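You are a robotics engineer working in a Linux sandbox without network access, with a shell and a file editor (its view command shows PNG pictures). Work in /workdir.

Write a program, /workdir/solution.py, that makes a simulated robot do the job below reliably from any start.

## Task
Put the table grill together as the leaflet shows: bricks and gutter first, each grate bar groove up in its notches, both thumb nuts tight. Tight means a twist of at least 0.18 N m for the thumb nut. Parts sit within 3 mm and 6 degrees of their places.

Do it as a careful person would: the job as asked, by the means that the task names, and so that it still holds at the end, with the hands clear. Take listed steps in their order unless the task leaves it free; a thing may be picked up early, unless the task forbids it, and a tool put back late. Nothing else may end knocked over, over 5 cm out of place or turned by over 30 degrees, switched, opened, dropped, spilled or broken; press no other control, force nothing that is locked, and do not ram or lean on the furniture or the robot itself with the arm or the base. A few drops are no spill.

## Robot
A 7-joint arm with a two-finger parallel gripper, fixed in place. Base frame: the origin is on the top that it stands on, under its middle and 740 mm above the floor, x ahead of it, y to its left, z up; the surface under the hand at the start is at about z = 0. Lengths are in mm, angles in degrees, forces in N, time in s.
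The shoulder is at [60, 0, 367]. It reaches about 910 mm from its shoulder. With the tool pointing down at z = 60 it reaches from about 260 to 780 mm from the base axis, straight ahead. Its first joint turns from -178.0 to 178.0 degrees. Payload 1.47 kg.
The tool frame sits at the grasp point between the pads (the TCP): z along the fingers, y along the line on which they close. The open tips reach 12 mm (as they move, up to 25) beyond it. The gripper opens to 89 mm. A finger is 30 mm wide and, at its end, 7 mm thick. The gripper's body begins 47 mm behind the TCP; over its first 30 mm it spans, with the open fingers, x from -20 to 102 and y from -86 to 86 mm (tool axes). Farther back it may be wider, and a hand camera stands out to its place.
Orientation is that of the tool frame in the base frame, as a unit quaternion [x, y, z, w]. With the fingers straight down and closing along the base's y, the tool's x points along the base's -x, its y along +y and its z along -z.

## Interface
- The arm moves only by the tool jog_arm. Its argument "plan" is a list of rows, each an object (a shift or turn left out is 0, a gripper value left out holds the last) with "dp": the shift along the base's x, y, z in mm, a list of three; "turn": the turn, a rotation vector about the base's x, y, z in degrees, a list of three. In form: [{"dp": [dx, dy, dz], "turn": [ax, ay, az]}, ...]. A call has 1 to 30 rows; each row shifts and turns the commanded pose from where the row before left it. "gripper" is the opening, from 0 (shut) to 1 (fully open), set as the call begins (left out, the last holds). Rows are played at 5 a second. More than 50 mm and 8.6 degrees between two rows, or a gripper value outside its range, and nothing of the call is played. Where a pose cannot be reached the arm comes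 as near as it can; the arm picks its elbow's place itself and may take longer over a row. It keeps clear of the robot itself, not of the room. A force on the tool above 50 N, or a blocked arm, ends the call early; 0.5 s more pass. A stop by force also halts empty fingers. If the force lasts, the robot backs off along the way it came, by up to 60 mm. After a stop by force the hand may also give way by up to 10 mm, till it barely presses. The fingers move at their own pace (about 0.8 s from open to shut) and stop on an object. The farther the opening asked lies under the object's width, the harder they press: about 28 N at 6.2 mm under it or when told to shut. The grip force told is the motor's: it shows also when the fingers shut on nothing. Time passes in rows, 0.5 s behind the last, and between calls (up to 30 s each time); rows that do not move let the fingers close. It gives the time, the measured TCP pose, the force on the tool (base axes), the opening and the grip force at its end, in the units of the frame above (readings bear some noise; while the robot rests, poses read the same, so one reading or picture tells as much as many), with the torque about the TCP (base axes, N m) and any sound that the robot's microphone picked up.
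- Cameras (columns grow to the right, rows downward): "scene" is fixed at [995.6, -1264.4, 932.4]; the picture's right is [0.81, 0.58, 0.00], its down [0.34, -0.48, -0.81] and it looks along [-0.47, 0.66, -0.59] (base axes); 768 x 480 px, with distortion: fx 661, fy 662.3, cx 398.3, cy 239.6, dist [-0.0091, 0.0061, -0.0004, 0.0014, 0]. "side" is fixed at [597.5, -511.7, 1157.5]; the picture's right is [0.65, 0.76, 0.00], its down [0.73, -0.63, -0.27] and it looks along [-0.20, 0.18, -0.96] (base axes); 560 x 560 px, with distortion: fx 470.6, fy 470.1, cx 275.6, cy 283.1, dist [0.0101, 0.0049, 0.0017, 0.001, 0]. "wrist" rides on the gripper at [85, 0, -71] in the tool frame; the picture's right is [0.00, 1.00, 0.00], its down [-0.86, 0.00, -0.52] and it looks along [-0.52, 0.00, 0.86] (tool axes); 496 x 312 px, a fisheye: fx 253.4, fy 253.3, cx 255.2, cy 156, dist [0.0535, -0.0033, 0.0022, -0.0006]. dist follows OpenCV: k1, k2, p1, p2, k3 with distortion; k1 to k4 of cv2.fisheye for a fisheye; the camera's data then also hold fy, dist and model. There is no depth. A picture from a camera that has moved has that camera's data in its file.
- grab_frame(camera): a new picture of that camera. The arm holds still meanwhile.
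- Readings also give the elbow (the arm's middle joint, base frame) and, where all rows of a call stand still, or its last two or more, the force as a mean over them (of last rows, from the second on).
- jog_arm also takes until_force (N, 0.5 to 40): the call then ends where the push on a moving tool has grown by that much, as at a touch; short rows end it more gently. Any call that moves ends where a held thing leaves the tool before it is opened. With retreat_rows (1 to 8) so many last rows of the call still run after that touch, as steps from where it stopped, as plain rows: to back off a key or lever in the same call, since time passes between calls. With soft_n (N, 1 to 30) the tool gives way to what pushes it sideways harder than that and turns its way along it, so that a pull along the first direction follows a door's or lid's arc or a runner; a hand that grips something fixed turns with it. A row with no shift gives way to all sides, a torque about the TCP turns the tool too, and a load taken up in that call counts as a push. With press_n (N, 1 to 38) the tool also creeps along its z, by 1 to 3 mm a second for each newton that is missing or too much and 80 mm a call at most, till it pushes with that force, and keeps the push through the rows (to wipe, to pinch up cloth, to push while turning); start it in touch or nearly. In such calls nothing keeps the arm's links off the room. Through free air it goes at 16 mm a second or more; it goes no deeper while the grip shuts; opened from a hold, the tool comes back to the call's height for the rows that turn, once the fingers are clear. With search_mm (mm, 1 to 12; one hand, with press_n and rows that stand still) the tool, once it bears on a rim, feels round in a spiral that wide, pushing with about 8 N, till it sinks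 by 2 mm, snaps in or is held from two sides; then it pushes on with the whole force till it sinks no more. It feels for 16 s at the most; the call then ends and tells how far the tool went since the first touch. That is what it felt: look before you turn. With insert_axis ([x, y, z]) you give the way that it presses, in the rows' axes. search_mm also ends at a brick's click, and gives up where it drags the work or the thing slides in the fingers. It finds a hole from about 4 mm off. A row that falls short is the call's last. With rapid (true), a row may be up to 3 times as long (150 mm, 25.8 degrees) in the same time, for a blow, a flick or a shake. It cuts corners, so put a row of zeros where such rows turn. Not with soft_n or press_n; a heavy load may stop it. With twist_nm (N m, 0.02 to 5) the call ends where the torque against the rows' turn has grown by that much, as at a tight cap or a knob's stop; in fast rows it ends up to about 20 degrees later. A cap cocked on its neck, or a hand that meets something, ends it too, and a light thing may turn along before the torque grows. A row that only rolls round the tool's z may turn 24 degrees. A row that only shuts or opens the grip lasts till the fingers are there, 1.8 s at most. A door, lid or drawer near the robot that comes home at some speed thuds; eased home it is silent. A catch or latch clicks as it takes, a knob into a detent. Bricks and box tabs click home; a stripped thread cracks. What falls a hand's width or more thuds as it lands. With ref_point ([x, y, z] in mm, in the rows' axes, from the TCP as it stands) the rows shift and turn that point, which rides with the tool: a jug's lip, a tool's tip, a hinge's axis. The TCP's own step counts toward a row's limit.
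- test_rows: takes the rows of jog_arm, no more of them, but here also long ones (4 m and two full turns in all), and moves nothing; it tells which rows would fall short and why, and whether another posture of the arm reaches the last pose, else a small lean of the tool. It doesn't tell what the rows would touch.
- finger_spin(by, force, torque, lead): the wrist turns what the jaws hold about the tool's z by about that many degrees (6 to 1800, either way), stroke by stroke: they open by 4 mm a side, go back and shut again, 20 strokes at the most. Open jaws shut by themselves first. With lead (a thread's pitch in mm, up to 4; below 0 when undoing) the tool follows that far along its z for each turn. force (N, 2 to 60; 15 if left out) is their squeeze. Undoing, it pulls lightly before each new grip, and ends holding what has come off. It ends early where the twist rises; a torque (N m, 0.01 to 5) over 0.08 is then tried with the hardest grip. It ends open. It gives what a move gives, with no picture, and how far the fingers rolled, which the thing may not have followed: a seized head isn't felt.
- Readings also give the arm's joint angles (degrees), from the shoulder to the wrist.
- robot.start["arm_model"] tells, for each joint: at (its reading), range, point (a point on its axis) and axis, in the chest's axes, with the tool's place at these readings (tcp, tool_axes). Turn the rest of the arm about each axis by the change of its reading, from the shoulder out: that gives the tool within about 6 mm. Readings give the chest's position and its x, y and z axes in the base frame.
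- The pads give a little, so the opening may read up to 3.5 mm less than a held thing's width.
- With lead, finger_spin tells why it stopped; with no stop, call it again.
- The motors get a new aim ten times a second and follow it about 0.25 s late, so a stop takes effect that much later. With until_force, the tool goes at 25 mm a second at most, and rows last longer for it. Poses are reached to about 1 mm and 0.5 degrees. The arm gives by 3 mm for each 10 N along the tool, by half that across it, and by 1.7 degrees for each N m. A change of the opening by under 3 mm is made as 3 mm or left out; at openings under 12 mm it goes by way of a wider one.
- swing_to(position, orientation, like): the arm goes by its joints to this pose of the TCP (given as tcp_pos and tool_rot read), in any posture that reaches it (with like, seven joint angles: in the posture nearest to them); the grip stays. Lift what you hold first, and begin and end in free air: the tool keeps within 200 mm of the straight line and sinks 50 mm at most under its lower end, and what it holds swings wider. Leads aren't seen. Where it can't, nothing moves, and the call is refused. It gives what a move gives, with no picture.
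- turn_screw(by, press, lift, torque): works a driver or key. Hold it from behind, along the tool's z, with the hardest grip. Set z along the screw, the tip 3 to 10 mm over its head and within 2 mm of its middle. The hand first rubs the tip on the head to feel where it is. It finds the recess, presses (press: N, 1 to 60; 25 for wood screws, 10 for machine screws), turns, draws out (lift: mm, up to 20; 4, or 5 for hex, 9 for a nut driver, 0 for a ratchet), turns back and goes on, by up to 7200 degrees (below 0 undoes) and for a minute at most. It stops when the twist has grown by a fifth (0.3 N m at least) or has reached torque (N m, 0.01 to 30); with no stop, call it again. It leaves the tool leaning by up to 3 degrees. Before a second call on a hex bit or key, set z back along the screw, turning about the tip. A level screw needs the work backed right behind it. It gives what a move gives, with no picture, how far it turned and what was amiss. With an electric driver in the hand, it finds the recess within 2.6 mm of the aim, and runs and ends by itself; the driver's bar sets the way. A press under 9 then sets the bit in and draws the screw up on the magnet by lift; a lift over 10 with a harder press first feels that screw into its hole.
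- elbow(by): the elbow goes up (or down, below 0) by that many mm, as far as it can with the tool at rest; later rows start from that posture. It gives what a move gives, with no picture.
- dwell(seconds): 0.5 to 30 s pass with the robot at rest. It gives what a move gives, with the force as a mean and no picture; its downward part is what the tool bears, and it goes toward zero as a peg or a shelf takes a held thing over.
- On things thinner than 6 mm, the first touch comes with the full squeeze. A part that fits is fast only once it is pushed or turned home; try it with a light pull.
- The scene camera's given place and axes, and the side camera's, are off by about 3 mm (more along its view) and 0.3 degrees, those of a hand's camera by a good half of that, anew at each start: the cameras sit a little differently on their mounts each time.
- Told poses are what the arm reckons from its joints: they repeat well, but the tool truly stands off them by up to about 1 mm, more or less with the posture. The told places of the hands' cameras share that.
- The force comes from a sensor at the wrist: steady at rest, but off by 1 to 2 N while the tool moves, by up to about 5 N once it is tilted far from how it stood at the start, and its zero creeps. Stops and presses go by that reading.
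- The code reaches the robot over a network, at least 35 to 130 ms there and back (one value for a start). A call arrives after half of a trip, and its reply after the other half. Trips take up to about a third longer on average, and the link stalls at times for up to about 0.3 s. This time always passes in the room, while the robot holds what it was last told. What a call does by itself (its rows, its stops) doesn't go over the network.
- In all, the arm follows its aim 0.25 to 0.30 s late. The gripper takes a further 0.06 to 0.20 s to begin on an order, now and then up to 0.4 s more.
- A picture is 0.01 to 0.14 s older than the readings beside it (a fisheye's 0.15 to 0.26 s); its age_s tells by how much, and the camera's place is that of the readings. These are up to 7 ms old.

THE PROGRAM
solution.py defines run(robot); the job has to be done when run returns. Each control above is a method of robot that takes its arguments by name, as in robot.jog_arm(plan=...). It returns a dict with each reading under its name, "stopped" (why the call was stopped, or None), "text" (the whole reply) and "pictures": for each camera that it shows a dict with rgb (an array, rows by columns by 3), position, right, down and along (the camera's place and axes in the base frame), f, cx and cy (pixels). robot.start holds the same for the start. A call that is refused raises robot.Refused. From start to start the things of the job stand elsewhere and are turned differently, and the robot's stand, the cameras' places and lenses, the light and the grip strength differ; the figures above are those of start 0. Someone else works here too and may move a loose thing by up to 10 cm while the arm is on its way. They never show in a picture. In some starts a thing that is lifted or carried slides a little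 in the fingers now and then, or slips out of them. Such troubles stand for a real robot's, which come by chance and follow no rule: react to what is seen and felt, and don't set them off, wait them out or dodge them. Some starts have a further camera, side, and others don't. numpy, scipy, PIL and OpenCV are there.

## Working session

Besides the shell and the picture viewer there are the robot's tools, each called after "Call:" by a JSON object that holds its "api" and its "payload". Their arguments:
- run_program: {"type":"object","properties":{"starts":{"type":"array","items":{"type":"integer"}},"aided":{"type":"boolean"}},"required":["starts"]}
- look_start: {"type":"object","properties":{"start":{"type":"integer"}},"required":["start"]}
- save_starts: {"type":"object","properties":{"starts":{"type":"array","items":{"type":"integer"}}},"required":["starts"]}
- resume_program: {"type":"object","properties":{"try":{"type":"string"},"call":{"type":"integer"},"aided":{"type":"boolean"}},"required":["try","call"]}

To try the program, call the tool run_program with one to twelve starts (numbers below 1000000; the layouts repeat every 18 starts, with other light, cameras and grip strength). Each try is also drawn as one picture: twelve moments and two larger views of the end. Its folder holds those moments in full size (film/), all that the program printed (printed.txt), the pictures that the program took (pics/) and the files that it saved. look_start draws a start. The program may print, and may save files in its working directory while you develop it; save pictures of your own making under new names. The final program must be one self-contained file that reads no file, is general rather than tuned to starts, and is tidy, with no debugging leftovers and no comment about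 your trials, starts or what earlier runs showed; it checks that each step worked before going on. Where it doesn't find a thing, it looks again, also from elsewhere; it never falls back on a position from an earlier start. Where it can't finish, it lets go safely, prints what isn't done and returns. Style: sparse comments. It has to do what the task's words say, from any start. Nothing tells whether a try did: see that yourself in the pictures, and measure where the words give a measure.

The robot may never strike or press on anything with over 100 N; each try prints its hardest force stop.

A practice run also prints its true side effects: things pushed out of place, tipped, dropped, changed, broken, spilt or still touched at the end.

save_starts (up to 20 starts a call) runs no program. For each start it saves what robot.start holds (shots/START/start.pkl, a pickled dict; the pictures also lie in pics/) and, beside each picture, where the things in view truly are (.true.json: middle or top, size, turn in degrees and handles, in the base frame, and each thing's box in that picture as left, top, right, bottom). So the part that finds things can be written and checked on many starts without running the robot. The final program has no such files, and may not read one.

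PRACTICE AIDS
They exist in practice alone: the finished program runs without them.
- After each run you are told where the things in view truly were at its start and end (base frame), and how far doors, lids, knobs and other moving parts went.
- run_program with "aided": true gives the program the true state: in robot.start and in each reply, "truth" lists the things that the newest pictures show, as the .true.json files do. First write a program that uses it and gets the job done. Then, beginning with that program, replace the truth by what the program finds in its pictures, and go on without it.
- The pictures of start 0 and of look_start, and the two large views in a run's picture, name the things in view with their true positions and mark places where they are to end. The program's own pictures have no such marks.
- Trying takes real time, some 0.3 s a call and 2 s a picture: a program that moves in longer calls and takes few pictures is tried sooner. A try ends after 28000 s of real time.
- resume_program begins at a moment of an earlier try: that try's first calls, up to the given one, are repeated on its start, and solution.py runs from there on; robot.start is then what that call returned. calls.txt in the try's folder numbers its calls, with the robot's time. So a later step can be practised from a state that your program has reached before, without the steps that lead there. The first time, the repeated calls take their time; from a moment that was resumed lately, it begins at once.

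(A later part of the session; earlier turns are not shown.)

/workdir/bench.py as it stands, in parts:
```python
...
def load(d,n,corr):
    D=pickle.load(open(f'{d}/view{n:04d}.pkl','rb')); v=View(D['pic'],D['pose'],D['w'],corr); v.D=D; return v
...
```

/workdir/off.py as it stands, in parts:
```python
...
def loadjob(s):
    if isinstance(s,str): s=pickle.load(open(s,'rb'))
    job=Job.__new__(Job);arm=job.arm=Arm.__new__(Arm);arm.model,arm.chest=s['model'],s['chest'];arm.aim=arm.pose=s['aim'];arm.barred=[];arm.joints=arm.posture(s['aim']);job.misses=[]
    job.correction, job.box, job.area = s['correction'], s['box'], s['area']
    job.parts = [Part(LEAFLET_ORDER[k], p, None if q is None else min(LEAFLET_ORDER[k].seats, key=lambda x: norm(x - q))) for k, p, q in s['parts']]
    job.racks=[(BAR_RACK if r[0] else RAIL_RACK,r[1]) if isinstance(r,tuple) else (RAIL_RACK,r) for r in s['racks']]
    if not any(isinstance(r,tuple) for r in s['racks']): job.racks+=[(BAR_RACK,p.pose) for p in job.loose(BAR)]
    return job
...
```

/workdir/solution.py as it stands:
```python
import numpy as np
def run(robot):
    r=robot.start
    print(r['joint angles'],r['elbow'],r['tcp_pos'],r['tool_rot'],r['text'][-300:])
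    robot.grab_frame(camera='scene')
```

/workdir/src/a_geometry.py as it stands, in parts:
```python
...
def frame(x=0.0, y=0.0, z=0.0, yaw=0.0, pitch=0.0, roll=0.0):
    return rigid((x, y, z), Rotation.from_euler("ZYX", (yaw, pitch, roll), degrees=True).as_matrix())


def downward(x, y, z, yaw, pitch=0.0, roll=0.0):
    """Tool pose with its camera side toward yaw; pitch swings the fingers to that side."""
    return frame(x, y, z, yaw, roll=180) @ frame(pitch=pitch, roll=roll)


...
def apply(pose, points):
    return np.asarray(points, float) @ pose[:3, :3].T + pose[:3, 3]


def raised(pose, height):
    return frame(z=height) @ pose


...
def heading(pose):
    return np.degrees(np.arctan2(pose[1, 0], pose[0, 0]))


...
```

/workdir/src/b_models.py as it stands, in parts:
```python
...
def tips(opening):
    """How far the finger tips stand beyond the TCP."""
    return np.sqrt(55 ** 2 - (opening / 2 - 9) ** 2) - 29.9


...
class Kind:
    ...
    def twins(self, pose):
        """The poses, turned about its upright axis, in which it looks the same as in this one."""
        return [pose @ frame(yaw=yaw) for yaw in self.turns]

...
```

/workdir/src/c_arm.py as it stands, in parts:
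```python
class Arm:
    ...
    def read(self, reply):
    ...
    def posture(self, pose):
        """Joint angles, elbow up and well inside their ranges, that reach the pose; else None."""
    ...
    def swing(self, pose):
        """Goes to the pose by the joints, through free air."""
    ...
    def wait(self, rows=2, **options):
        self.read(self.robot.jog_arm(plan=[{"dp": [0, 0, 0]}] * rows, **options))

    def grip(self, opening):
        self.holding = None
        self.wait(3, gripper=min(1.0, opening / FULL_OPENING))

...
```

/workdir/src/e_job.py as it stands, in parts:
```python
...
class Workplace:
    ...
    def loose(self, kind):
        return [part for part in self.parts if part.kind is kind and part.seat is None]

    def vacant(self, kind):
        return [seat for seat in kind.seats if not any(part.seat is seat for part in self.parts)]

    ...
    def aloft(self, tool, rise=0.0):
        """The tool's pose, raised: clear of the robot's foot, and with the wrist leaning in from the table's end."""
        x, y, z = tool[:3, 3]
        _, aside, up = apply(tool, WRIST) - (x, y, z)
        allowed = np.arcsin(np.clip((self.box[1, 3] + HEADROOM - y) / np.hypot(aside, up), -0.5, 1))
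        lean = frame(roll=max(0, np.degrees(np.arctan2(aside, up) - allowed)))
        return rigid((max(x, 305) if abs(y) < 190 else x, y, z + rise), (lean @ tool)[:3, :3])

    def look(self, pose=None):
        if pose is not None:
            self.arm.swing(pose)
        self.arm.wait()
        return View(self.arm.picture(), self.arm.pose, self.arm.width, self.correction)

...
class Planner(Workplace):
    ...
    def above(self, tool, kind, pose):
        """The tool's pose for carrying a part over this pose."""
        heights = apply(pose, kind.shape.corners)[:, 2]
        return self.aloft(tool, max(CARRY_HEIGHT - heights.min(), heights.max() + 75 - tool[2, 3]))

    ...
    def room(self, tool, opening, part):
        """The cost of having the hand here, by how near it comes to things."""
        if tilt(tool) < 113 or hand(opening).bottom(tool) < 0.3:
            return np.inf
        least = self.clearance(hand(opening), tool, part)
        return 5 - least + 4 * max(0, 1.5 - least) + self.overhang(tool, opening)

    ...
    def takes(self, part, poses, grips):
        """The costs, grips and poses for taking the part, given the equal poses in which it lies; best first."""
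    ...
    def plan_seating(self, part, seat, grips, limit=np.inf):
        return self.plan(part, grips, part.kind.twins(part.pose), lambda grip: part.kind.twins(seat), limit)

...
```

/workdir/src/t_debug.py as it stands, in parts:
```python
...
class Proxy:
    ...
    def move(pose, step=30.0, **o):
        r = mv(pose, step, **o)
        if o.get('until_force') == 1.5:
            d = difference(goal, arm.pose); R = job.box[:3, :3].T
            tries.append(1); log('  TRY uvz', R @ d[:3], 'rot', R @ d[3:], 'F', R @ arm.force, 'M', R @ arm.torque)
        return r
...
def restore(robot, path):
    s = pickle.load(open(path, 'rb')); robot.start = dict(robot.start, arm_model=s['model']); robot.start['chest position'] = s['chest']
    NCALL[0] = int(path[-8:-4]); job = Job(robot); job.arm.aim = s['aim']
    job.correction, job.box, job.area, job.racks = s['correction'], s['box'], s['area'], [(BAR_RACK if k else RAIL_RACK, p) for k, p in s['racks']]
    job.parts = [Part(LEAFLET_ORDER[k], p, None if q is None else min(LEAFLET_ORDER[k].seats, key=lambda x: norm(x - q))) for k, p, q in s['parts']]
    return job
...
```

```bash
cd /workdir && ls runs/036_start46 runs/036_start46/pics | head -30; cat dev.py off.py dd.py ev.py pl.py dr.py sm.py
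```

```text
runs/036_start46:
calls.txt
film
film.png
pics
printed.txt
solution.py

runs/036_start46/pics:
1757_scene.json
1757_scene.png
import pickle,glob,json,time,sys
SCORES=[]
for f in sorted(glob.glob('/workdir/src/[a-g]_*.py')): exec(compile(open(f).read().replace('        best[(np.abs(apply','        SCORES.append(best.max()); best[(np.abs(apply'),f,'exec'))
np.set_printoptions(precision=2,suppress=True,linewidth=200)
def survey(s,corr=np.eye(4)):
    return {d['name']:View(d['pic'],d['pose'],d['w'],corr) for d in pickle.load(open(glob.glob(f'/workdir/runs/00[89]_start{s}/survey.pkl')[0],'rb'))}
def truth(s):
    T={}
    for c in('scene','side'):
        try: t=json.load(open(f'/workdir/shots/{s}/pics/000_{c}.true.json'))['things']
        except FileNotFoundError: continue
        for x in t: T[(x['name'],tuple(x['centre']))]=x['yaw']
    return T
def xyy(p): return np.r_[p[:3,3],heading(p)]
def draw(view,items,s=2,things=()):
    im=cv2.resize(np.ascontiguousarray(view.image[:,:,::-1]).astype('u1'),None,fx=s,fy=s,interpolation=cv2.INTER_CUBIC)
    for k,(shape,pose) in enumerate(items):
        P=apply(pose,shape.edges[:,:3]);P=P[view.shows(P,[*items,*things])]
        for p in view.project(P): cv2.circle(im,tuple(np.round(p*s+(s-1)/2).astype(int)),0,[(0,255,0),(0,0,255),(255,0,255)][k%3],-1)
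    return im
def sheet(ims,cols,out='/workdir/v/a.png'):
    ims=list(ims)
    while len(ims)%cols: ims.append(0*ims[0])
    cv2.imwrite(out,np.vstack([np.hstack(ims[i:i+cols]) for i in range(0,len(ims),cols)]))
def rundir(r): return r if r.startswith('/') else (glob.glob(f'/workdir/runs/{r}') or glob.glob(f'/workdir/runs/{r}*'))[0]
def loadview(r,n):
    d=pickle.load(open(f'{rundir(r)}/view{n:04d}.pkl','rb'));v=View(d['pic'],d['pose'],d['w'],d['state']['correction']);v.state=d['state'];return v
def fits(r,n):
    f=open(f'{rundir(r)}/fits.pkl','rb');o=[]
    try:
        while 1:
            x=pickle.load(f)
            if x[0]==n:o.append(x[1:])
    except EOFError: return o
SH={k.name:k.shape for k in LEAFLET_ORDER};SH['box']=FIREBOX
def show(r,ns,cols=2,s=2,marks=True):
    ims=[]
    for n in ns:
        v=loadview(r,n);im=draw(v,[(SH[k],q) for k,p,q in fits(r,n)] if marks else [],s);cv2.putText(im,f'{r} {n}',(4,16),0,0.5,(0,255,255),1);ims.append(im)
    sheet(ims,cols)
def rectify(v,F,ax,val,xr,yr,res=0.2,g=0.6,grid=5):
    i,j={'z':(0,1),'u':(1,2),'v':(0,2)}[ax];k=3-i-j
    X,Y=np.meshgrid(np.arange(*xr,res),np.arange(yr[1],yr[0],-res));P=np.zeros(X.shape+(3,));P[...,i]=X;P[...,j]=Y;P[...,k]=val
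    im=v.sample(v.image,v.project(apply(F,P)),cv2.INTER_CUBIC);im=np.ascontiguousarray((255*(np.clip(im,0,255)/255)**g).astype('u1')[:,:,::-1])
    for x in range(-300,300,grid):
        for y in range(-300,300,grid):
            p=(int(round((x-xr[0])/res)),int(round((yr[1]-y)/res)));cv2.circle(im,p,0,(0,0,255),-1)
            if y==0 and x%(2*grid)==0: cv2.putText(im,str(x),(p[0]-10,im.shape[0]-3),0,0.4,(0,255,255),1)
            if x==0: cv2.putText(im,str(y),(0,p[1]+4),0,0.4,(0,255,255),1)
    return im
if __name__=='__main__': show(sys.argv[1],[int(x) for x in sys.argv[3:]],2 if sys.argv[2]!='s' else 3,2 if sys.argv[2]!='s' else 1,sys.argv[2]=='m')
exec(open('/workdir/dev.py').read().split("if __name__")[0])
def loadjob(s):
    if isinstance(s,str): s=pickle.load(open(s,'rb'))
    job=Job.__new__(Job);arm=job.arm=Arm.__new__(Arm);arm.model,arm.chest=s['model'],s['chest'];arm.aim=arm.pose=s['aim'];arm.barred=[];arm.joints=arm.posture(s['aim']);job.misses=[]
    job.correction, job.box, job.area = s['correction'], s['box'], s['area']
    job.parts = [Part(LEAFLET_ORDER[k], p, None if q is None else min(LEAFLET_ORDER[k].seats, key=lambda x: norm(x - q))) for k, p, q in s['parts']]
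    job.racks=[(BAR_RACK if r[0] else RAIL_RACK,r[1]) if isinstance(r,tuple) else (RAIL_RACK,r) for r in s['racks']]
    if not any(isinstance(r,tuple) for r in s['racks']): job.racks+=[(BAR_RACK,p.pose) for p in job.loose(BAR)]
    return job
def firststate(d): return sorted(glob.glob(d+'/state*.pkl'))[0]
exec(open('/workdir/off.py').read())
def drops(pat='028*'):
    out=[]
    for f in sorted(glob.glob(f'/workdir/runs/{pat}/drop*.pkl')):
        d=pickle.load(open(f,'rb'));d['dir']=f.rsplit('/',1)[0];d['name']=d['dir'][-2:]+'_'+f[-8:-4];d['kind']=LEAFLET_ORDER[d['kind']];out.append(d)
    return out
if __name__=='__main__':
    D=drops()
    for i,d in enumerate(D):
        T=[t for t in d['truth'] or () if d['kind'].name.split()[-1] in t['name']]
        T.sort(key=lambda t:norm(np.array(t['centre'][:2])-d['fell'][:2,3]))
        print(i,d['name'],d['kind'].name,d['fell'][:3,3].round(),round(heading(d['fell'])),d['views'],[(t['centre'],t['size'],t['yaw'],t.get('tilt')) for t in T[:1]])
    print(D[0]['truth'][0])
exec(open('/workdir/dd.py').read().split("if __name__")[0])
import os
def cases(pats=('028*','029*')):
    try: cache=pickle.load(open('disc2.pkl','rb'))
    except: cache={}
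    out=[]
    for pat in pats:
      for i,d in enumerate(drops(pat)):
        key=d['dir'][-11:-8]+'_'+d['name']
        if pat=='028*' and i not in (0,1,3,5,7,11,18,20,23,27,28): continue
        V=[loadview(d['dir'],n) for n in d['views']]
        if len(V)<2: continue
        job=loadjob(V[0].state);kind=d['kind']
        things=job.things(job.parts[d['part']]) if 'part' in d else job.things()
        if key not in cache: cache[key]=discover(V,kind,kind.middle(d['fell'])[:2],things);pickle.dump(cache,open('disc2.pkl','wb'))
        found=[(s,p) for s,p in cache[key] if all(gap(kind.shape,p,*t)>-5 for t in things)]
        T=[t for t in d['truth'] or () if kind.name.split()[-1] in t['name']]
        t=min(T,key=lambda t:norm(np.array(t['centre'])-kind.middle(found[0][1])),default=None) if found else None
        out.append((key,kind,V,things,found,t,d,job))
    return out
exec(open('/workdir/off.py').read())
from multiprocessing import Pool
def one(d):
    job=loadjob(firststate(d));out=[]
    for kind in LEAFLET_ORDER:
        for seat in kind.seats:
            if not job.loose(kind): out.append('none');continue
            part=max(job.loose(kind),key=lambda e:norm(e.pose[:2,3]));t=''
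            try:
                if kind.tugs and not job.is_free(part,part.pose) and (tug:=job.plan_tug(part)):
                    g,tool,ch=tug;t=f'tug{kind.tugs.index(g)}{ch[:2,3].round()}';part.pose=ch@part.pose
                p=job.plan_seating(part,seat,kind.grips)
                a=job.clearance(hand(p.grip.opening),p.take@p.grip.pose,part);b=job.clearance(hand(p.grip.release),job.box@p.goal@inv(p.grip.held),part)
                out.append(f'{t}{kind.name[-3:]}{kind.grips.index(p.grip)}/{heading(job.box@p.goal@p.grip.pose):.0f}'+(f'({a:.0f},{b:.0f})' if min(a,b)<1.5 else ''))
            except Trouble as e: out.append(str(e))
            part.seat=seat
    return d.split('/')[-1]+' '+' '.join(out)
ds=[d for r in sys.argv[1:] for d in sorted(glob.glob(f'/workdir/runs/{r}*'))]
with Pool(2) as p: print(*p.map(one,ds,1),sep='\n')
"""one line per fall"""
import sys,re,glob
tot=[0,0]
for d in sorted(sum((glob.glob(f'/workdir/runs/{p}*') for p in sys.argv[1].split(',')),[])):
    cur=None;out=[]
    for l in open(d+'/log.txt'):
        if l.startswith('FORCED'): f=l.split()[-1]; cur=(cur or '')+f' <F{f}>'
        elif 'left the tool' in l: cur=(cur or '')+' <slip>'
        if l.startswith('FELL'): cur=(cur or '')+f' {l.split()[1]}:'+l.split(' from')[0].split()[-1]
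        if cur is None: continue
        if l.startswith('SIGHT'):
            m=re.search(r'(True|False) \[.*?\] \[(.*?)\] h (\S+) tilt (\S+) y_z (\S+) true (.*)',l)
            p=[float(x) for x in m.group(2).split()];t=eval(m.group(6))
            bad=t and sum((a-b)**2 for a,b in zip(p,t[0]))>64
            cur+=' s' if m.group(1)=='False' else f' S({p[0]:.0f},{p[1]:.0f},{p[2]:.0f},t{m.group(4)})'+('?' if bad else '') if 'S(' not in cur.split('T')[-1] or bad else ' S'
        if l.startswith('TRANSFER'): cur+=' T' if 'True' in l else ' t'
        if l.startswith('DRAWN') or l.startswith('SHOVE'): cur+=' D'
        if l.startswith('  LOWER False'): cur+=' L!'
        if l.startswith('  SEATED False'): cur+=' NS'
        if l.startswith('REFUSED'): cur+=' REF'
        if 'leant' in l: cur+=' LEANT'
        if l.startswith('DONE'):
            ok='GAVEUP' not in l;tot[ok]+=1
            out.append(('  ok ' if ok else '  XX ')+re.sub(r'( s){3,}',lambda m:f' s*{len(m.group(0))//2}',cur)+('' if ok else ' '+l.split('Trouble:')[1].strip()[-22:]));cur=None
        if 'Trouble:' in l or 'Error' in l: err=l.strip()[-70:]
    if cur: out.append('  XX '+re.sub(r'( s){3,}',lambda m:f' s*{len(m.group(0))//2}',cur)+' END '+err);tot[0]+=1
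    print(d.split('/')[-1]);print('\n'.join(o[:260] for o in out if len(sys.argv)<3 or 'XX' in o or '?' in o))
print('failed, ok',tot)
import sys,re,glob
for d in sorted(glob.glob(f'/workdir/runs/{sys.argv[1]}*'),key=lambda x:int(x.split('start')[1])):
    L=open(d+'/log.txt').read().split('\n');out=[];cur='';fell=[]
    for l in L:
        if l.startswith('  LOWER'): cur+=l.split()[2]+('' if 'True' in l else '!')+','
        if l.startswith('PUT BACK'): cur+='PB,'
        if l.startswith('  plan'): cur+='.'
        if 'left the tool' in l: cur+='LOST,'
        if l.startswith('  HELD') and 'False' in l: cur+='NH,'
        if l.startswith('DRAWN'): cur+='DR,'
        if l.startswith('FELL'): fell.append(l)
        if l.startswith('  SEATED False'): cur+='NS,'
        if l.startswith('    #') and 'stopped' in l and 'as much as' not in l and 'twist' not in l and 'left the' not in l: cur+='['+l.split()[0]+']'
        if 'leant' in l: cur+='(LEANT)'
        if l.startswith('DONE'): out.append(l.split()[2 if l.split()[2]!='call' else 1][:3]+cur[1:].rstrip(','));cur=''
    print(d.split('_start')[-1],' '.join(out),'|',cur,[x for x in L if 'Trouble:' in x or 'Error' in x][-1:])
    for f in fell: print('     ',f)
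```

View /workdir/start0/pics/000_scene.png

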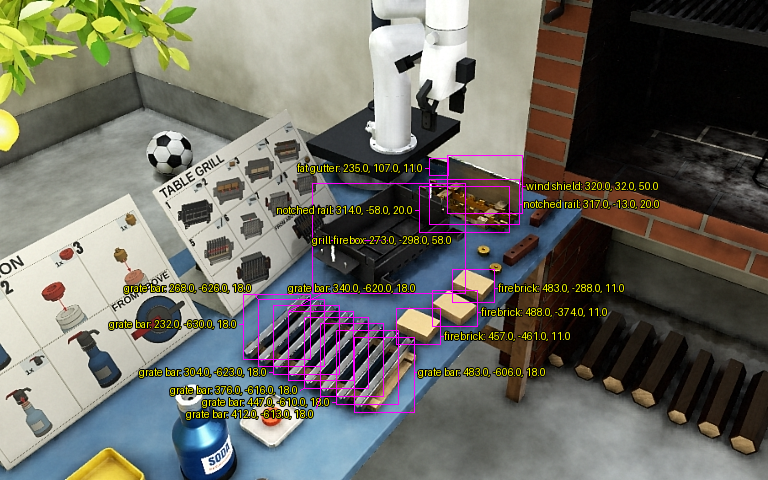

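View /workdir/runs/036_start46/pics/1757_scene.png

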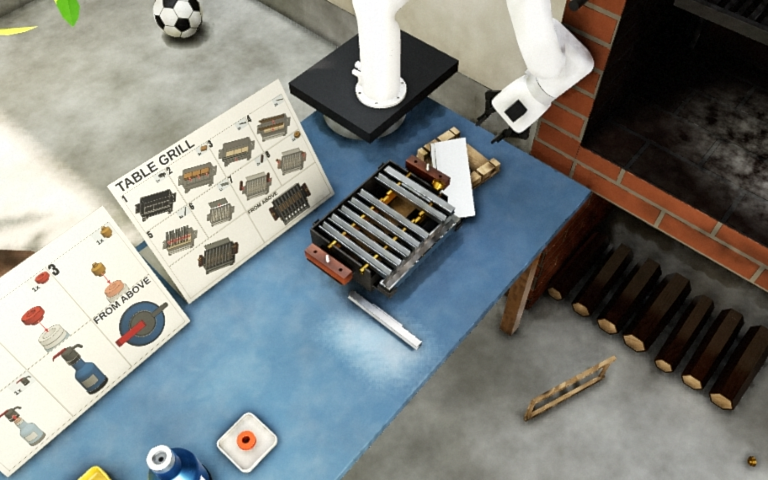

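```bash
cd /workdir && cat runs/036_start46/printed.txt | head -20; cat runs/036_start46/pics/1757_scene.json | head -c 900; echo; tail -3 runs/036_start46/calls.txt; grep -n "leant" -B3 runs/034_start46/log.txt | cut -c1-330 | head -20
```

```text
[5.2, 22.0, 15.3, 133.1, -15.3, 62.2, -65.4] [215.2, 28.1, 619.8] [344.0, 76.3, 101.4] [0.623, 0.719, -0.299, -0.078] 8]
joints allow a turn about the tool's z of: [300.0, -140.0]
the wrist leant on something, up to 22 N
chest position: [0.1, -0.0, 367.0]
chest axes: [[1.0, 0.0, 0.0], [0.0, 1.0, 0.0], [0.0, 0.0, 1.0]]
stops so far: 1
stopped in row 21: the arm was blocked; the commanded pose is now the measured one
{"position": [910.0, -931.5, 1223.4], "right": [0.7604, 0.6495, 0.0], "down": [0.5261, -0.616, -0.5863], "along": [-0.3808, 0.4458, -0.8101], "f": 661.0, "cx": 398.3, "cy": 239.6, "fy": 662.3, "dist": [-0.0091, 0.0061, -0.0004, 0.0014, 0], "model": "radial", "age_s": 0.088}
1680 3192.8 s swing_to
1681 3197.6 s jog_arm
1682 3197.7 s grab_frame
2567-  plan thumb nut grip 300 take psi 103 give psi 90
2568-    #1679 t=3190.9 jog_arm 3 {'gripper': np.float64(0.5405405405405406)} p=[423.5, -39.7, 204.5] w=47.9/0.0 F=[-0.9, -0.5, 0.4] M=[0.1, -0.15, -0.07] 
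2569-    #1680 t=3192.8 swing_to 0 {} p=[330.1, 66.2, 195.4] w=47.9/0.0 F=[-1.1, 0.0, 0.7] M=[0.01, -0.2, -0.05] J=[  -9   -1   14  142   14   68 -111] 
2570:    #1681 t=3197.6 jog_arm 22 {'until_force': 8} p=[343.8, 76.2, 101.7] w=47.9/0.0 F=[-1.2, 0.2, 0.0] M=[0.01, -0.15, 0.05] stopped in row 21: the arm was blocked; the commanded pose is now the  the wrist leant on something, up to 22 N= stops so far=1
```

```bash
cd /workdir && sed -i "s/    cur=None;out=\[\]/    cur=None;out=[];err=''/" dr.py && python dr.py 034,030,033,032 2>&1 | cut -c1-250; python - <<'E'
import pickle,numpy as np
s=pickle.load(open('/workdir/shots/0/start.pkl','rb'))
np.set_printoptions(precision=1,suppress=True,linewidth=200)
for k,v in s['arm_model'].items(): print(k,np.array(v).tolist())
E
```

```text
030_start22
  ok  <slip> 34:firebrick S(531,-467,10,t1)
  ok  <slip> 77:firebrick S(503,-377,10,t0)
030_start23
  ok  <slip> 332:bar S(257,-634,20,t1)
  ok  <slip> 542:handle S(505,42,12,t1)
030_start29
  ok  <slip> 35:firebrick S(460,-470,21,t29) S T S(457,-532,9,t1)
  ok  <slip> 142:firebrick S(474,-418,10,t2) S
  XX  <slip> 530:handle LEANT END s way: the arm was blocked; the commanded pose is now the measured one
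030_start31

030_start33
  ok  <slip> 376:bar S(180,-647,19,t1)
030_start36
  ok  453:bar S(412,-612,23,t10)
  ok  584:bar s*7
  XX  724:shield s S(262,-235,115,t77)? S(287,-297,100,t94)? END un_path>.Trouble: a wind shield has fallen where it cannot be taken up
030_start40
  ok  <slip> 70:firebrick S(262,-381,61,t85) S T S(471,-394,26,t90) T S(471,-394,26,t89) T S(472,-394,26,t89) T S(471,-394,26,t90) T S(472,-394,26,t90) T S(508,-390,9,t0)
030_start41
  ok  <slip> 59:firebrick S(342,-323,53,t34) S <slip> S T S(459,-347,10,t1)
Traceback (most recent call last):
  File "/workdir/dr.py", line 6, in <module>
    for l in open(d+'/log.txt'):
             ~~~~^^^^^^^^^^^^^^
FileNotFoundError: [Errno 2] No such file or directory: '/workdir/runs/032_start42/log.txt'
at [-41.3, -11.98, 1.13, 121.62, 0.28, 70.32, 139.73]
range [[-175.0, 175.0], [-116.0, 118.0], [-175.0, 175.0], [-3.0, 181.0], [-175.0, 175.0], [-95.0, 178.0], [-175.0, 175.0]]
point [[60.0, 0.0, 0.0], [60.0, 0.0, 0.0], [14.3, 40.1, 286.7], [53.6, 7.0, 297.5], [319.7, -218.1, 255.4], [319.7, -218.1, 255.4], [377.8, -267.3, 158.4]]
axis [[0.0, 0.0, 1.0], [0.66, 0.7513, 0.0], [-0.156, 0.137, 0.9782], [0.6454, 0.7638, -0.0041], [0.7185, -0.6089, -0.3362], [0.6467, 0.7627, 0.0006], [0.0008, 0.0001, -1.0]]
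slides [False, False, False, False, False, False, False]
tcp [377.9, -267.2, 8.6]
tool_axes [[-1.0, 0.0004, -0.0008], [0.0004, 1.0, 0.0001], [0.0008, 0.0001, -1.0]]
```

```bash
cd /workdir && python dr.py 034,033 2>&1 | cut -c1-270; cat vd.py; cat ghosts.py | head -30
```

```text
033_start42
  ok  <slip> 85:firebrick S(348,-353,27,t90) S T S(413,-387,27,t89) T S(410,-385,26,t88) T S(478,-433,10,t0)
  XX  <slip> 230:firebrick S(199,-240,44,t10) S t S t S t S(191,-228,22,t8)? t S t S t S t S(190,-234,38,t67)? END 
033_start43
  XX  <slip> 51:firebrick END 
034_start44
  ok  <F0.59> 60:firebrick S(291,-369,56,t54) S T S(404,-390,10,t0) D
  ok  <F0.11> 156:firebrick S(417,-285,11,t1)
  ok  <F0.91> 202:gutter S(390,-264,11,t2)
  ok  <F0.00> 330:bar S(444,-632,18,t7)
  ok  <F0.00> 422:bar S(338,-630,20,t3)
  ok  <slip> 466:bar S(307,-627,20,t0) <F0.52> 489:bar S S T S(444,-300,13,t1)
  XX  <F0.00> 662:shield S(360,47,25,t97) S  it cannot be taken up
  ok  <F0.52> 698:handle S(525,-499,15,t90) S T S(441,-347,12,t90) T T S(473,-391,12,t0)
  XX  823:handle S(500,75,14,t0) 833:handle S 843:handle S 853:handle S 863:handle S 873:handle S 883:handle S 893:handle S 903:handle S 913:handle S ld not be put in place
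  XX  <F0.07> 939:nut S(379,-75,18,t56) S t S t S S t LEANT LEANT END s way: the arm was blocked; the commanded pose is now the measured one
034_start45
  XX  <F0.90> 46:firebrick S(270,-287,46,t11) REF END 
034_start46
  ok  <F0.60> 65:firebrick S(365,-388,62,t48) S t S t S t S t S t S S t S t S T S(483,-178,37,t90) T S(514,-405,11,t1)
  ok  <F0.00> 390:gutter S(350,116,10,t3)
  ok  <F0.00> 477:rail S(306,-56,20,t1)
  ok  <F0.00> 572:bar S(413,-633,21,t1)
  ok  <F0.36> 618:bar S(411,-557,18,t99) S T S(520,-352,8,t93) T T S(517,-352,14,t2)
  XX  <F0.55> 811:bar S(427,-441,49,t98) S  it cannot be taken up
  XX  <F0.41> 1054:shield S(324,-61,73,t83)? S  it cannot be taken up
  ok  <F0.00> 1090:handle S(562,55,12,t2)
  ok  <F0.58> 1351:handle S(462,-16,12,t1) S
  XX  <F0.58> 1453:nut S(443,-569,13,t58) S <slip> S S T S(487,-236,15,t46) S t S S t S S t S S  it cannot be taken up
  XX  <F0.72> 1658:nut S(376,-12,20,t89) S LEANT t S(380,52,14,t86) S t S S t S S t S S t S S t S S t S S t S S t S S t could not be set right
034_start47
  ok  <F0.65> 37:firebrick S(241,-389,48,t2) S T S(458,-532,11,t2) <slip> 97:firebrick S
  XX  <F0.00> 145:firebrick S(431,-428,10,t0) <slip> 167:firebrick S S t S S t S t S t S t S t S t S t S t S t could not be set right
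  ok  <F0.64> 434:gutter S(479,-160,12,t92) S T S(415,-448,12,t92) T T S(421,-403,11,t1)
  XX  610:rail S(266,-74,20,t1) END n_path>.Trouble: a notched rail has fallen where it cannot be taken up
failed, ok [12, 17]
"""vd.py run:call[:view] ... : crops of sightings with the found pose"""
exec(open('/workdir/off.py').read())
ims=[]
for a in sys.argv[1:]:
    r,n,*k=a.split(':');r=r.replace('_','_start');d=pickle.load(open(f'runs/{r}/drop{int(n):04d}.pkl','rb'));kind=LEAFLET_ORDER[d['kind']]
    pose=d['found'] if d['found'] is not False else d['fell']
    for i in (map(int,k[0]) if k else [len(d['views'])-1]):
        v=loadview(r,d['views'][i]);im=draw(v,[(kind.shape,pose)] if d['found'] is not False else [],2)
        c=(v.project(kind.middle(pose))*2).astype(int);x=np.clip(c[0]-210,0,992-420);y=np.clip(c[1]-170,0,624-340)
        im=im[y:y+340,x:x+420].copy();cv2.putText(im,a,(4,14),0,0.5,(0,255,255),1);ims.append(im)
sheet(ims,3)
import os,sys
os.environ['OMP_NUM_THREADS']=os.environ['OPENBLAS_NUM_THREADS']='1'
exec(open('/workdir/off.py').read()); cv2.setNumThreads(1)
import collections
def one(d):
    out=[]; s=firststate(d); job=loadjob(s); last=int(s[-8:-4])
    for n in range(15,last+1,3):
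        if not os.path.exists(f'{d}/view{n:04d}.pkl'): continue
        D=pickle.load(open(f'{d}/view{n:04d}.pkl','rb')); v=View(D['pic'],D['pose'],D['w'],job.correction)
        for kind in (BAR,GUTTER,SHIELD,RAIL):
            guess=frame(*apply(v.tool@frame(*CAMERA_PLACE),(-150,0,250))[:2],kind.rest,90*(kind is BAR))
            T=[t for t in D['truth'] if kind.name in t['name']]
            others=[x for x in job.things() if x[0] is not kind.shape]
            for score,p in search(v,kind.shape,kind.levels,kind.colour,kind.merit-1.15,guess,230,30 if n<=27 else 90):
                if any(gap(kind.shape,p,*t)<-3 for t in others): continue
                q,sh=fit(v,kind,p,others[:1]+others[-1:]); e=min([norm(kind.middle(q)[:2]-t['centre'][:2]) for t in T],default=999)
                if e>6 and any(gap(kind.shape,q,*t)<-1 for t in job.things()): continue
                out.append((kind.name,e<6,round(float(score),2),round(float(sh),2),d[-11:],n,q[:2,3].round().tolist(),round(norm(q[:2,3]-v.camera[:2,3]))))
    return out
if __name__=='__main__':
    import multiprocessing as mp
    ds=[d for p in sys.argv[1].split(',') for d in sorted(glob.glob(f'/workdir/runs/{p}*')) if glob.glob(d+'/state*.pkl') and os.path.exists(d+'/view0012.pkl')]
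    A=sum(mp.Pool(2).map(one,ds,1),[]); pickle.dump(A,open('/workdir/ghosts.pkl','wb'))
    for kind in (BAR,GUTTER,SHIELD,RAIL):
        best={}
        for a in A:
            if a[0]==kind.name and a[1] and a[5]<=27:
                k=(a[4],round(a[6][0]/18),round(a[6][1]/18)) if kind is BAR else (a[4],round(a[6][1]/22)) if kind is RAIL else a[4]
                if k not in best or a[2]+a[3]>best[k][2]+best[k][3]: best[k]=a
        print(kind.name,kind.merit,len(best),'true low',[a[2:6] for a in sorted(best.values(),key=lambda a:a[2]+a[3])[:5]])
```

```bash
cd /workdir && rm -f v/a.png; for r in 034_start44 034_start46 034_start47 033_start42; do ls runs/$r | grep drop | tr -d 'drop.kl' | tr '\n' ' '; echo; done; python vd.py 034_44:833:0 034_47:177:0 034_47:620:0 034_46:75:0 034_46:831:0 033_42:240:0 2>&1 | tail -1
```

```text
0070 0080 0110 0166 0212 0340 0432 0476 0499 0509 0539 0672 0682 0708 0718 0748 0799 0833 0843 0853 0863 0873 0883 0893 0903 0913 0923 0949 0959 0980 1001 1011 
0075 0085 0108 0131 0154 0177 0200 0210 0233 0256 0286 0316 0400 0487 0582 0628 0638 0668 0718 0821 0831 1064 1074 1100 1361 1371 1463 1473 1500 1510 1540 1550 1571 1581 1601 1611 1632 1642 1668 1678 1694 1704 1725 1735 1755 1765 1786 1796 1817 1827 1848 1858 1879 1889 1909 1919 1939 1949 
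0047 0057 0087 0107 0155 0177 0187 0208 0218 0238 0258 0278 0298 0318 0338 0358 0378 0444 0454 0485 0536 0620 
0095 0105 0135 0165 0195 0240 0250 0271 0291 0311 0327 0347 0367 0387 
```

View /workdir/v/a.png

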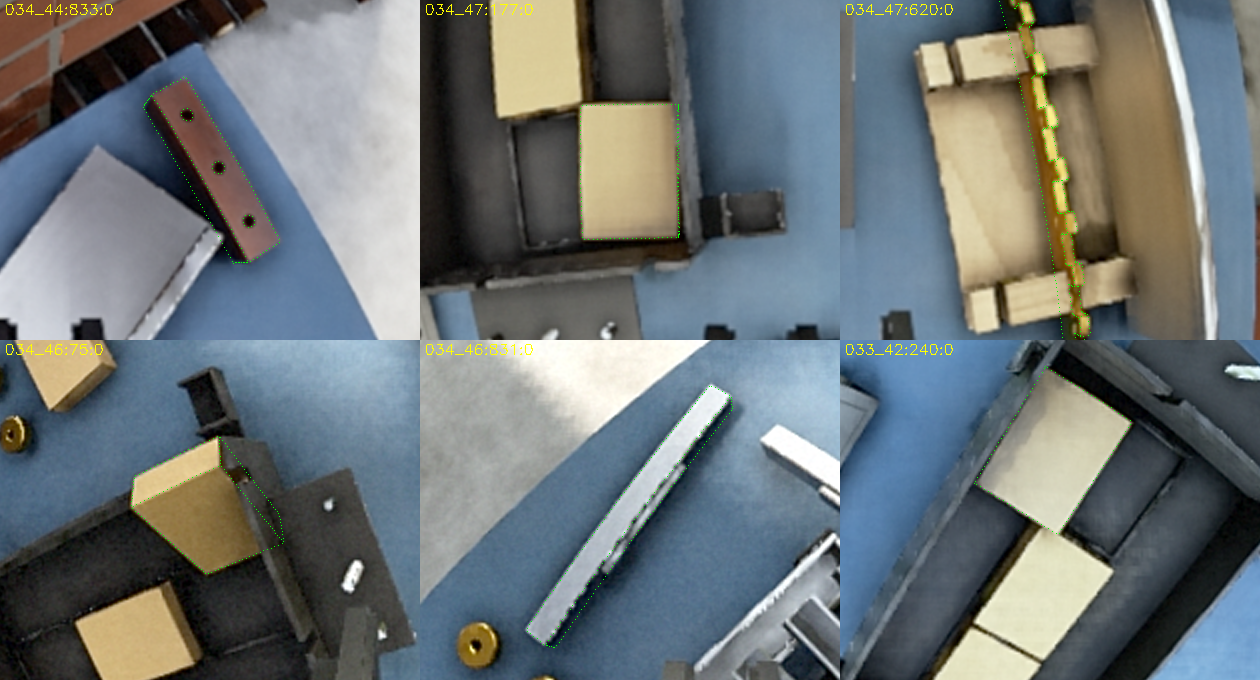

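```bash
cd /workdir && cat fg.py; python fg.py runs/034_start47 167 380 | cut -c1-220 | head -24; python fg.py runs/034_start46 65 260 | cut -c1-220 | head -20; sed -n '/#81[0-9] /,/SETTLED/p' runs/034_start44/log.txt | cut -c1-200 | head -30
```

```text
"""fetch grasps: the calls between plan and HELD"""
import sys,re,glob
d,a,b=sys.argv[1],int(sys.argv[2]),int(sys.argv[3]);n=0;on=False
for l in open(glob.glob(f'/workdir/runs/{d}')[0]+'/log.txt'):
    m=re.match(r'    #(\d+)',l)
    if m: n=int(m.group(1))
    if not a<=n<=b: continue
    l=re.sub(r' +',' ',l.rstrip())
    if l.startswith('SIGHT'): print(re.sub(r'\[\d+, \d+(, \d+)?\] ','',l))
    if l.startswith(' plan') and 'None' not in l: print(l);on=True
    elif l.startswith(' HELD'): on=False;print(l[:11])
    elif on and l.startswith(' refine'): print('  ',l.split(' at ')[0].split('share')[1].replace('change',''))
    elif on and m and ('stopped' in l or "'gripper': 0.0}" in l or 'leant' in l): print('  ',re.sub(r' t=\S+ jog_arm| M=.*?\]|stopped in|the force on the tool.*','',l).replace(', ',' ')[:120])
    #810 t=1448.3 jog_arm 5 {} p=[472.8, -390.8, 189.4] w=24.0/20.6 F=[-0.3, 0.7, -0.1] M=[-0.08, -0.05, -0.03] 
  HELD True
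    #811 t=1450.8 swing_to 0 {} p=[229.1, -480.2, 189.7] w=24.0/21.3 F=[-0.5, 0.4, -0.3] M=[-0.04, -0.07, -0.03] J=[-71  18   0 118   0  44 -67] 
    #812 t=1451.7 jog_arm 2 {} p=[229.1, -480.2, 189.4] w=24.0/21.1 F=[-0.3, 0.3, -0.1] M=[-0.03, -0.05, -0.02] 
  LOOK 813 aim error [-0.22 -0.12 -0.21 -0.22  0.13 -0.3 ]
  refine handle share 0.99 change [-0.2  -0.15 -0.34  0.   -0.07 -0.35] at [ 229.04 -480.18  155.14] -2.52
  INHAND handle 0 lifted
  refine box share 0.81 change [ 0.5   1.1   0.   -0.    0.   -0.15] at [ 235.83 -316.22    0.03] 87.28
    #814 t=1452.7 jog_arm 1 {} p=[227.8, -480.1, 170.4] w=24.0/21.3 F=[0.1, -0.1, 0.5] M=[0.03, 0.01, -0.03] 
    #815 t=1454.3 jog_arm 5 {'until_force': 2} p=[228.2, -479.7, 158.0] w=24.0/20.9 F=[-0.1, 0.2, -0.2] M=[-0.03, -0.01, -0.02] 
    #816 t=1460.9 jog_arm 30 {'until_force': 1.5} p=[227.7, -479.5, 134.1] w=24.0/20.5 F=[-0.2, 0.2, 0.0] M=[-0.02, -0.02, -0.02] 
    #817 t=1467.7 jog_arm 30 {'until_force': 1.5} p=[228.2, -479.8, 110.6] w=24.0/20.3 F=[-0.5, 0.4, 0.3] M=[-0.04, -0.1, -0.03] stopped in row 30: the force on the tool changed by as much as was ask
  TRY uvz [-0.12 -0.22  0.31] rot [0.08 0.22 0.2 ] F [0.38 0.52 0.3 ] M [-0.1   0.04 -0.03]
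  LOWER True 1
    #818 t=1469.0 jog_arm 3 {'gripper': 0.3490990990990991} p=[228.2, -479.8, 110.6] w=31.2/0.1 F=[-0.6, 0.7, 0.3] M=[-0.09, -0.1, -0.02] 
    #819 t=1470.8 jog_arm 6 {} p=[228.3, -479.5, 170.9] w=31.2/0.1 F=[-0.3, 0.6, 0.5] M=[-0.08, -0.04, -0.02] 
    #820 t=1471.6 jog_arm 1 {} p=[228.4, -479.1, 189.3] w=31.2/0.0 F=[-0.1, 0.1, 0.6] M=[0.0, -0.02, -0.02] 
    #821 t=1472.4 swing_to 0 {} p=[228.5, -479.4, 189.3] w=31.2/0.0 F=[-0.1, 0.5, 0.6] M=[-0.07, -0.02, -0.03] J=[-70  18   0 119   0  44 -68] 
    #822 t=1473.3 jog_arm 2 {} p=[228.5, -479.4, 189.4] w=31.2/0.0 F=[-0.1, 0.5, 0.8] M=[-0.07, -0.02, -0.03] 
  LOOK 823 aim error [ 0.51  0.27  0.13 -0.22  0.2   0.2 ]
  refine handle share 0.95 change [-0.88  0.26  0.28 -0.   -0.04 -0.  ] at [ 228.71 -479.79   76.32] -2.57
  SEATED True
DONE handle call 823 real 1571
  plan handle None
FELL 823 handle from [498.  75.  -0.]
    #824 t=1475.2 jog_arm 3 {'gripper': 0.13513513513513514} p=[228.5, -479.4, 189.3] w=12.0/0.1 F=[0.0, 0.5, 0.6] M=[-0.06, 0.0, -0.02] 
    #825 t=1477.3 swing_to 0 {} p=[363.8, 50.6, 195.2] w=12.0/0.0 F=[-0.3, 0.3, 0.5] M=[-0.08, -0.04, -0.04] J=[  -7  -25    7  170   63   33 -111] 
    #826 t=1478.3 jog_arm 2 {} p=[363.8, 50.5, 195.1] w=12.0/0.0 F=[-0.1, 0.5, 0.7] M=[-0.12, 0.0, -0.04] 
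  LOOK 827 aim error [-0.28 -0.02  0.01  0.16 -0.03 -0.05]
    #828 t=1480.0 swing_to 0 {} p=[468.2, 28.3, 204.3] w=12.0/0.1 F=[0.3, 0.4, 0.7] M=[-0.09, 0.04, -0.02] J=[-52  -7  51 147  42  33 -92] Traceback (most recent call last):
  File "/workdir/fg.py", line 4, in <module>
    for l in open(glob.glob(f'/workdir/runs/{d}')[0]+'/log.txt'):
                  ~~~~~~~~~~~~~~~~~~~~~~~~~~~~~~~^^^
IndexError: list index out of range
Traceback (most recent call last):
  File "/workdir/fg.py", line 4, in <module>
    for l in open(glob.glob(f'/workdir/runs/{d}')[0]+'/log.txt'):
                  ~~~~~~~~~~~~~~~~~~~~~~~~~~~~~~~^^^
IndexError: list index out of range
```

```bash
cd /workdir && ls runs/033_start42 | grep state; cat > src/p_drag.py <<'E'

def run(robot):
    robot = Proxy(robot)
    job = restore(robot, '/workdir/runs/033_start42/state0230.pkl'); arm = job.arm; arm.aim = arm.pose
    pose = pickle.load(open('/workdir/runs/033_start42/drop0240.pkl', 'rb'))['found']
    def where():
        job.look()
        T = [t for t in robot.last['truth'] if 'brick' in t['name']]
        print([(apply(inv(job.box), t['centre']).round().tolist(), round(t['yaw'] - heading(job.box)), t['tilt']) for t in T if abs(apply(inv(job.box), t['centre'])[1]) > 5], [t['centre'] for t in robot.last['truth'] if 'firebox' in t['name']])
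    arm.grip(0)
    c = apply(pose, (0, 0, 22)); print(apply(inv(job.box), c))
    for force, way in ((4, (0, -25)), (10, (0, -25)), (10, (0, -20))):
        tool = downward(*c, heading(job.box) + 180) @ frame(z=-tips(0))
        arm.swing(job.aloft(tool, 130)); where()
        arm.move(raised(tool, 25)); arm.move(raised(tool, -8), step=1, until_force=2)
        d = job.box[:3, :2] @ way
        arm.wait(5, press_n=force); print('F', arm.force, arm.pose[:3, 3])
        for k in range(2):
            arm.aim = arm.pose
            r = robot.jog_arm(plan=[{'dp': (d / 12).tolist()}] * 6, press_n=force); arm.read(r); print('F', arm.force, arm.pose[:3, 3], arm.stopped)
        arm.aim = arm.pose; arm.move(raised(arm.aim, 130)); where()
        T = [t for t in robot.last['truth'] if 'brick' in t['name']]
        t = min(T, key=lambda t: norm(np.array(t['centre']) - c - d / 2)); c = np.array(t['centre']) + (0, 0, 11)
E
cat src/[a-g]_*.py src/t_debug.py src/p_drag.py > solution.py
```

```text
state0045.pkl
state0073.pkl
state0085.pkl
state0218.pkl
state0230.pkl
```

Call:
{"api": "resume_program", "payload": {"try": "033_start42", "call": 240, "aided": true}}

```text
start 42: the program ran to its end; ended at 520 s after 34 calls; force stops 1, the hardest at 50 N; side effects: none; picture: runs/037_start42/film.png
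truly, at the start (base frame, mm): grill firebox middle [262.0, -315.0, 58.0], turned 88.0 degrees; firebrick middle [463.0, -481.0, 11.0], turned -175.0 degrees; firebrick middle [472.0, -376.0, 11.0], turned 164.0 degrees; firebrick middle [438.0, -289.0, 11.0], turned 179.0 degrees; fat gutter middle [266.0, 88.0, 11.0], turned -174.0 degrees; notched rail middle [294.0, -68.0, 20.0], turned 180.0 degrees; notched rail middle [295.0, -23.0, 20.0], turned 180.0 degrees; wind shield middle [295.0, 23.0, 50.0], turned 180.0 degrees; grate bar middle [453.0, -628.0, 18.0], turned -179.0 degrees; grate bar middle [417.0, -628.0, 18.0], turned -179.0 degrees; grate bar middle [381.0, -629.0, 18.0], turned -179.0 degrees; grate bar middle [345.0, -629.0, 18.0], turned -179.0 degrees; grate bar middle [309.0, -630.0, 18.0], turned -179.0 degrees; grate bar middle [273.0, -630.0, 18.0], turned -179.0 degrees; grate bar middle [238.0, -631.0, 18.0], turned -179.0 degrees; grate bar middle [202.0, -631.0, 18.0], turned -179.0 degrees
truly, at the end (base frame, mm): grill firebox middle [262.0, -315.0, 58.0], turned 88.0 degrees; firebrick middle [242.0, -316.0, 40.0], turned -92.0 degrees; firebrick middle [239.0, -393.0, 40.0], turned -92.0 degrees; firebrick middle [245.0, -240.0, 44.0], turned 88.0 degrees; fat gutter middle [266.0, 88.0, 11.0], turned -174.0 degrees; notched rail middle [294.0, -68.0, 20.0], turned 180.0 degrees; notched rail middle [295.0, -23.0, 20.0], turned 180.0 degrees; wind shield middle [295.0, 23.0, 50.0], turned 180.0 degrees; grate bar middle [453.0, -628.0, 18.0], turned -179.0 degrees; grate bar middle [417.0, -628.0, 18.0], turned -179.0 degrees; grate bar middle [381.0, -629.0, 18.0], turned -179.0 degrees; grate bar middle [345.0, -629.0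, 18.0], turned -179.0 degrees; grate bar middle [309.0, -630.0, 18.0], turned -179.0 degrees; grate bar middle [273.0, -630.0, 18.0], turned -179.0 degrees; grate bar middle [238.0, -631.0, 18.0], turned -179.0 degrees; grate bar middle [202.0, -631.0, 18.0], turned -179.0 degrees
[73.   46.96 54.95]
[([73.0, 45.0, 45.0], 2, 171)] [[262.0, -315.0, 58.0]]
F [-0.9  0.7  2.9] [ 196.9 -240.6   80.7]
F [0.3 1.9 4.8] [ 207.5 -241.1   82.6] stopped in row 6: the force on the tool passed its limit at 50 N (the readings are from after the stop); the commanded pose is now the measured one
F [-1.6  1.9  4.8] [ 219.  -241.3   82.9] 
[([72.0, 38.0, 46.0], 3, 169)] [[262.0, -315.0, 58.0]]
[([72.0, 38.0, 46.0], 3, 169)] [[262.0, -315.0, 58.0]]
F [-0.4  2.5  9. ] [ 206.6 -240.9   82.2]
F [-3.8  3.4 11.1] [ 217.1 -241.3   82.8] 
F [-5.1  3.3 10.2] [ 229.5 -241.7   82.7] 
[([73.0, 19.0, 47.0], 1, 178)] [[262.0, -315.0, 58.0]]
[([73.0, 19.0, 47.0], 1, 178)] [[262.0, -315.0, 58.0]]
F [-1.1  3.7  9.2] [ 224.7 -241.5   82.8]
F [-1.3  3.1  8.7] [ 235.6 -242.    82.7] 
F [-1.1  1.2  5.6] [ 245.7 -242.9   81.5] 
[] [[262.0, -315.0, 58.0]]
```

```bash
cd /workdir && for r in 033_start43 034_start45; do grep -v refine runs/$r/log.txt | grep -B9 -m1 -E "REFUSED|Traceback" | cut -c1-210; done; cat > x.py <<'E'
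exec(open('/workdir/off.py').read())
job=loadjob('runs/034_start44/state0823.pkl')
part=job.loose(HANDLE)[0];print(part.pose[:3,3],heading(part.pose),job.box[:3,3])
for c,g,t in job.takes(part,HANDLE.twins(part.pose),HANDLE.grips):
    tool=t@g.pose;print(c,heading(tool),job.arm.posture(tool),job.arm.posture(job.above(tool,HANDLE,t)))
print(job.vacant(HANDLE)[0][:3,3],job.plan_seating(part,job.vacant(HANDLE)[0],HANDLE.grips))
for goal in HANDLE.twins(job.vacant(HANDLE)[0]):
    tool=job.box@goal@inv(HANDLE.grips[0].held);print(tool[:3,3],heading(tool),job.room(tool,31,part),job.arm.posture(tool),job.arm.posture(job.above(tool,HANDLE,job.box@goal)))
E
python x.py
```

```text
  THERE firebrick True
    #47 t=84.7 jog_arm 11 {'until_force': 5} p=[472.7, -453.8, 37.1] w=66.1/0.0 F=[0.1, -0.1, -0.4] M=[0.01, 0.01, 0.03] 
    #48 t=86.3 jog_arm 3 {'gripper': 0.0} p=[472.7, -453.6, 37.2] w=54.0/28.0 F=[-0.4, 0.6, 0.4] M=[0.0, 0.08, -0.01] 
    #49 t=87.5 jog_arm 3 {} p=[472.4, -453.5, 60.8] w=54.0/28.0 F=[-0.2, -0.4, -2.5] M=[0.08, 0.0, 0.0] 
    #50 t=89.2 jog_arm 5 {} p=[472.7, -453.8, 192.2] w=54.0/27.6 F=[0.2, -0.6, -2.2] M=[0.09, 0.03, 0.0] 
  HELD True
    #51 t=91.7 swing_to 0 {} p=[286.1, -331.0, 197.4] w=9.5/1.5 F=[-0.2, -0.2, -0.7] M=[0.04, -0.01, 0.0] J=[-55  -1  -1 142   0  39  41] the held thing left the tool; the commanded pose is now the measured o h
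FELL 51 firebrick from [ 286. -331.  160.]
    #52 t=93.3 jog_arm 3 {'gripper': 0.13513513513513514} p=[286.5, -331.0, 197.6] w=12.2/0.1 F=[0.4, -0.5, 0.1] M=[0.09, 0.06, -0.01] 
Traceback (most recent call last):
REFUSED 69 swing_to [ 415. -122.  190.] [-21. -10.   4. 157. -38.  22.  78.] it found no way there; nothing moved
[498.33  74.95  -0.  ] 87.34423266722288 [ 236.91 -316.76    0.03]
3.2348856398449923 -92.65576733277713 [-38.28  44.78  43.01 126.92 -61.75  33.05 145.22] [-45.15  11.66  48.52 134.27  16.32  38.18  82.47]
3.824394368535559 87.34423266722288 [-38.25  44.8   43.01 126.88 -61.74  33.07 -34.78] [-45.13  11.69  48.52 134.24  16.28  38.18 -97.48]
4.2856374791577085 -92.65576733277713 [-38.28  44.78  43.01 126.92 -61.75  33.05 145.22] [-45.15  11.66  48.52 134.27  16.32  38.18  82.47]
5.574394368950157 87.34423266722288 [-38.25  44.8   43.01 126.88 -61.74  33.07 -34.78] [-45.13  11.69  48.52 134.24  16.28  38.18 -97.48]
[163.5   0.   76. ] Plan(grip=<__main__.Grip object at 0x7f7726b5f050>, take=array([[  0.05,  -1.  ,   0.  , 498.33],
       [  1.  ,   0.05,   0.  ,  74.95],
       [ -0.  ,   0.  ,   1.  ,  -0.  ],
       [  0.  ,   0.  ,   0.  ,   1.  ]]), goal=array([[ -0. ,   1. ,   0. , 163.5],
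       [ -1. ,  -0. ,   0. ,   0. ],
       [  0. ,   0. ,   1. ,  76. ],
       [  0. ,   0. ,   0. ,   1. ]]))
[ 244.2  -153.42  110.03] 177.43397096826115 0.4999999999999787 [-39.78 -11.21  -0.   175.19   0.02  16.01 142.76] [-32.05 -21.45   0.   163.64   0.    37.79 150.51]
[ 244.2  -153.42  110.03] -2.566029031738855 0.5000000000000284 [-39.79 -11.17  -0.   175.15   0.02  16.   -37.25] [-32.06 -21.4   -0.   163.6    0.    37.78 -29.5 ]
```

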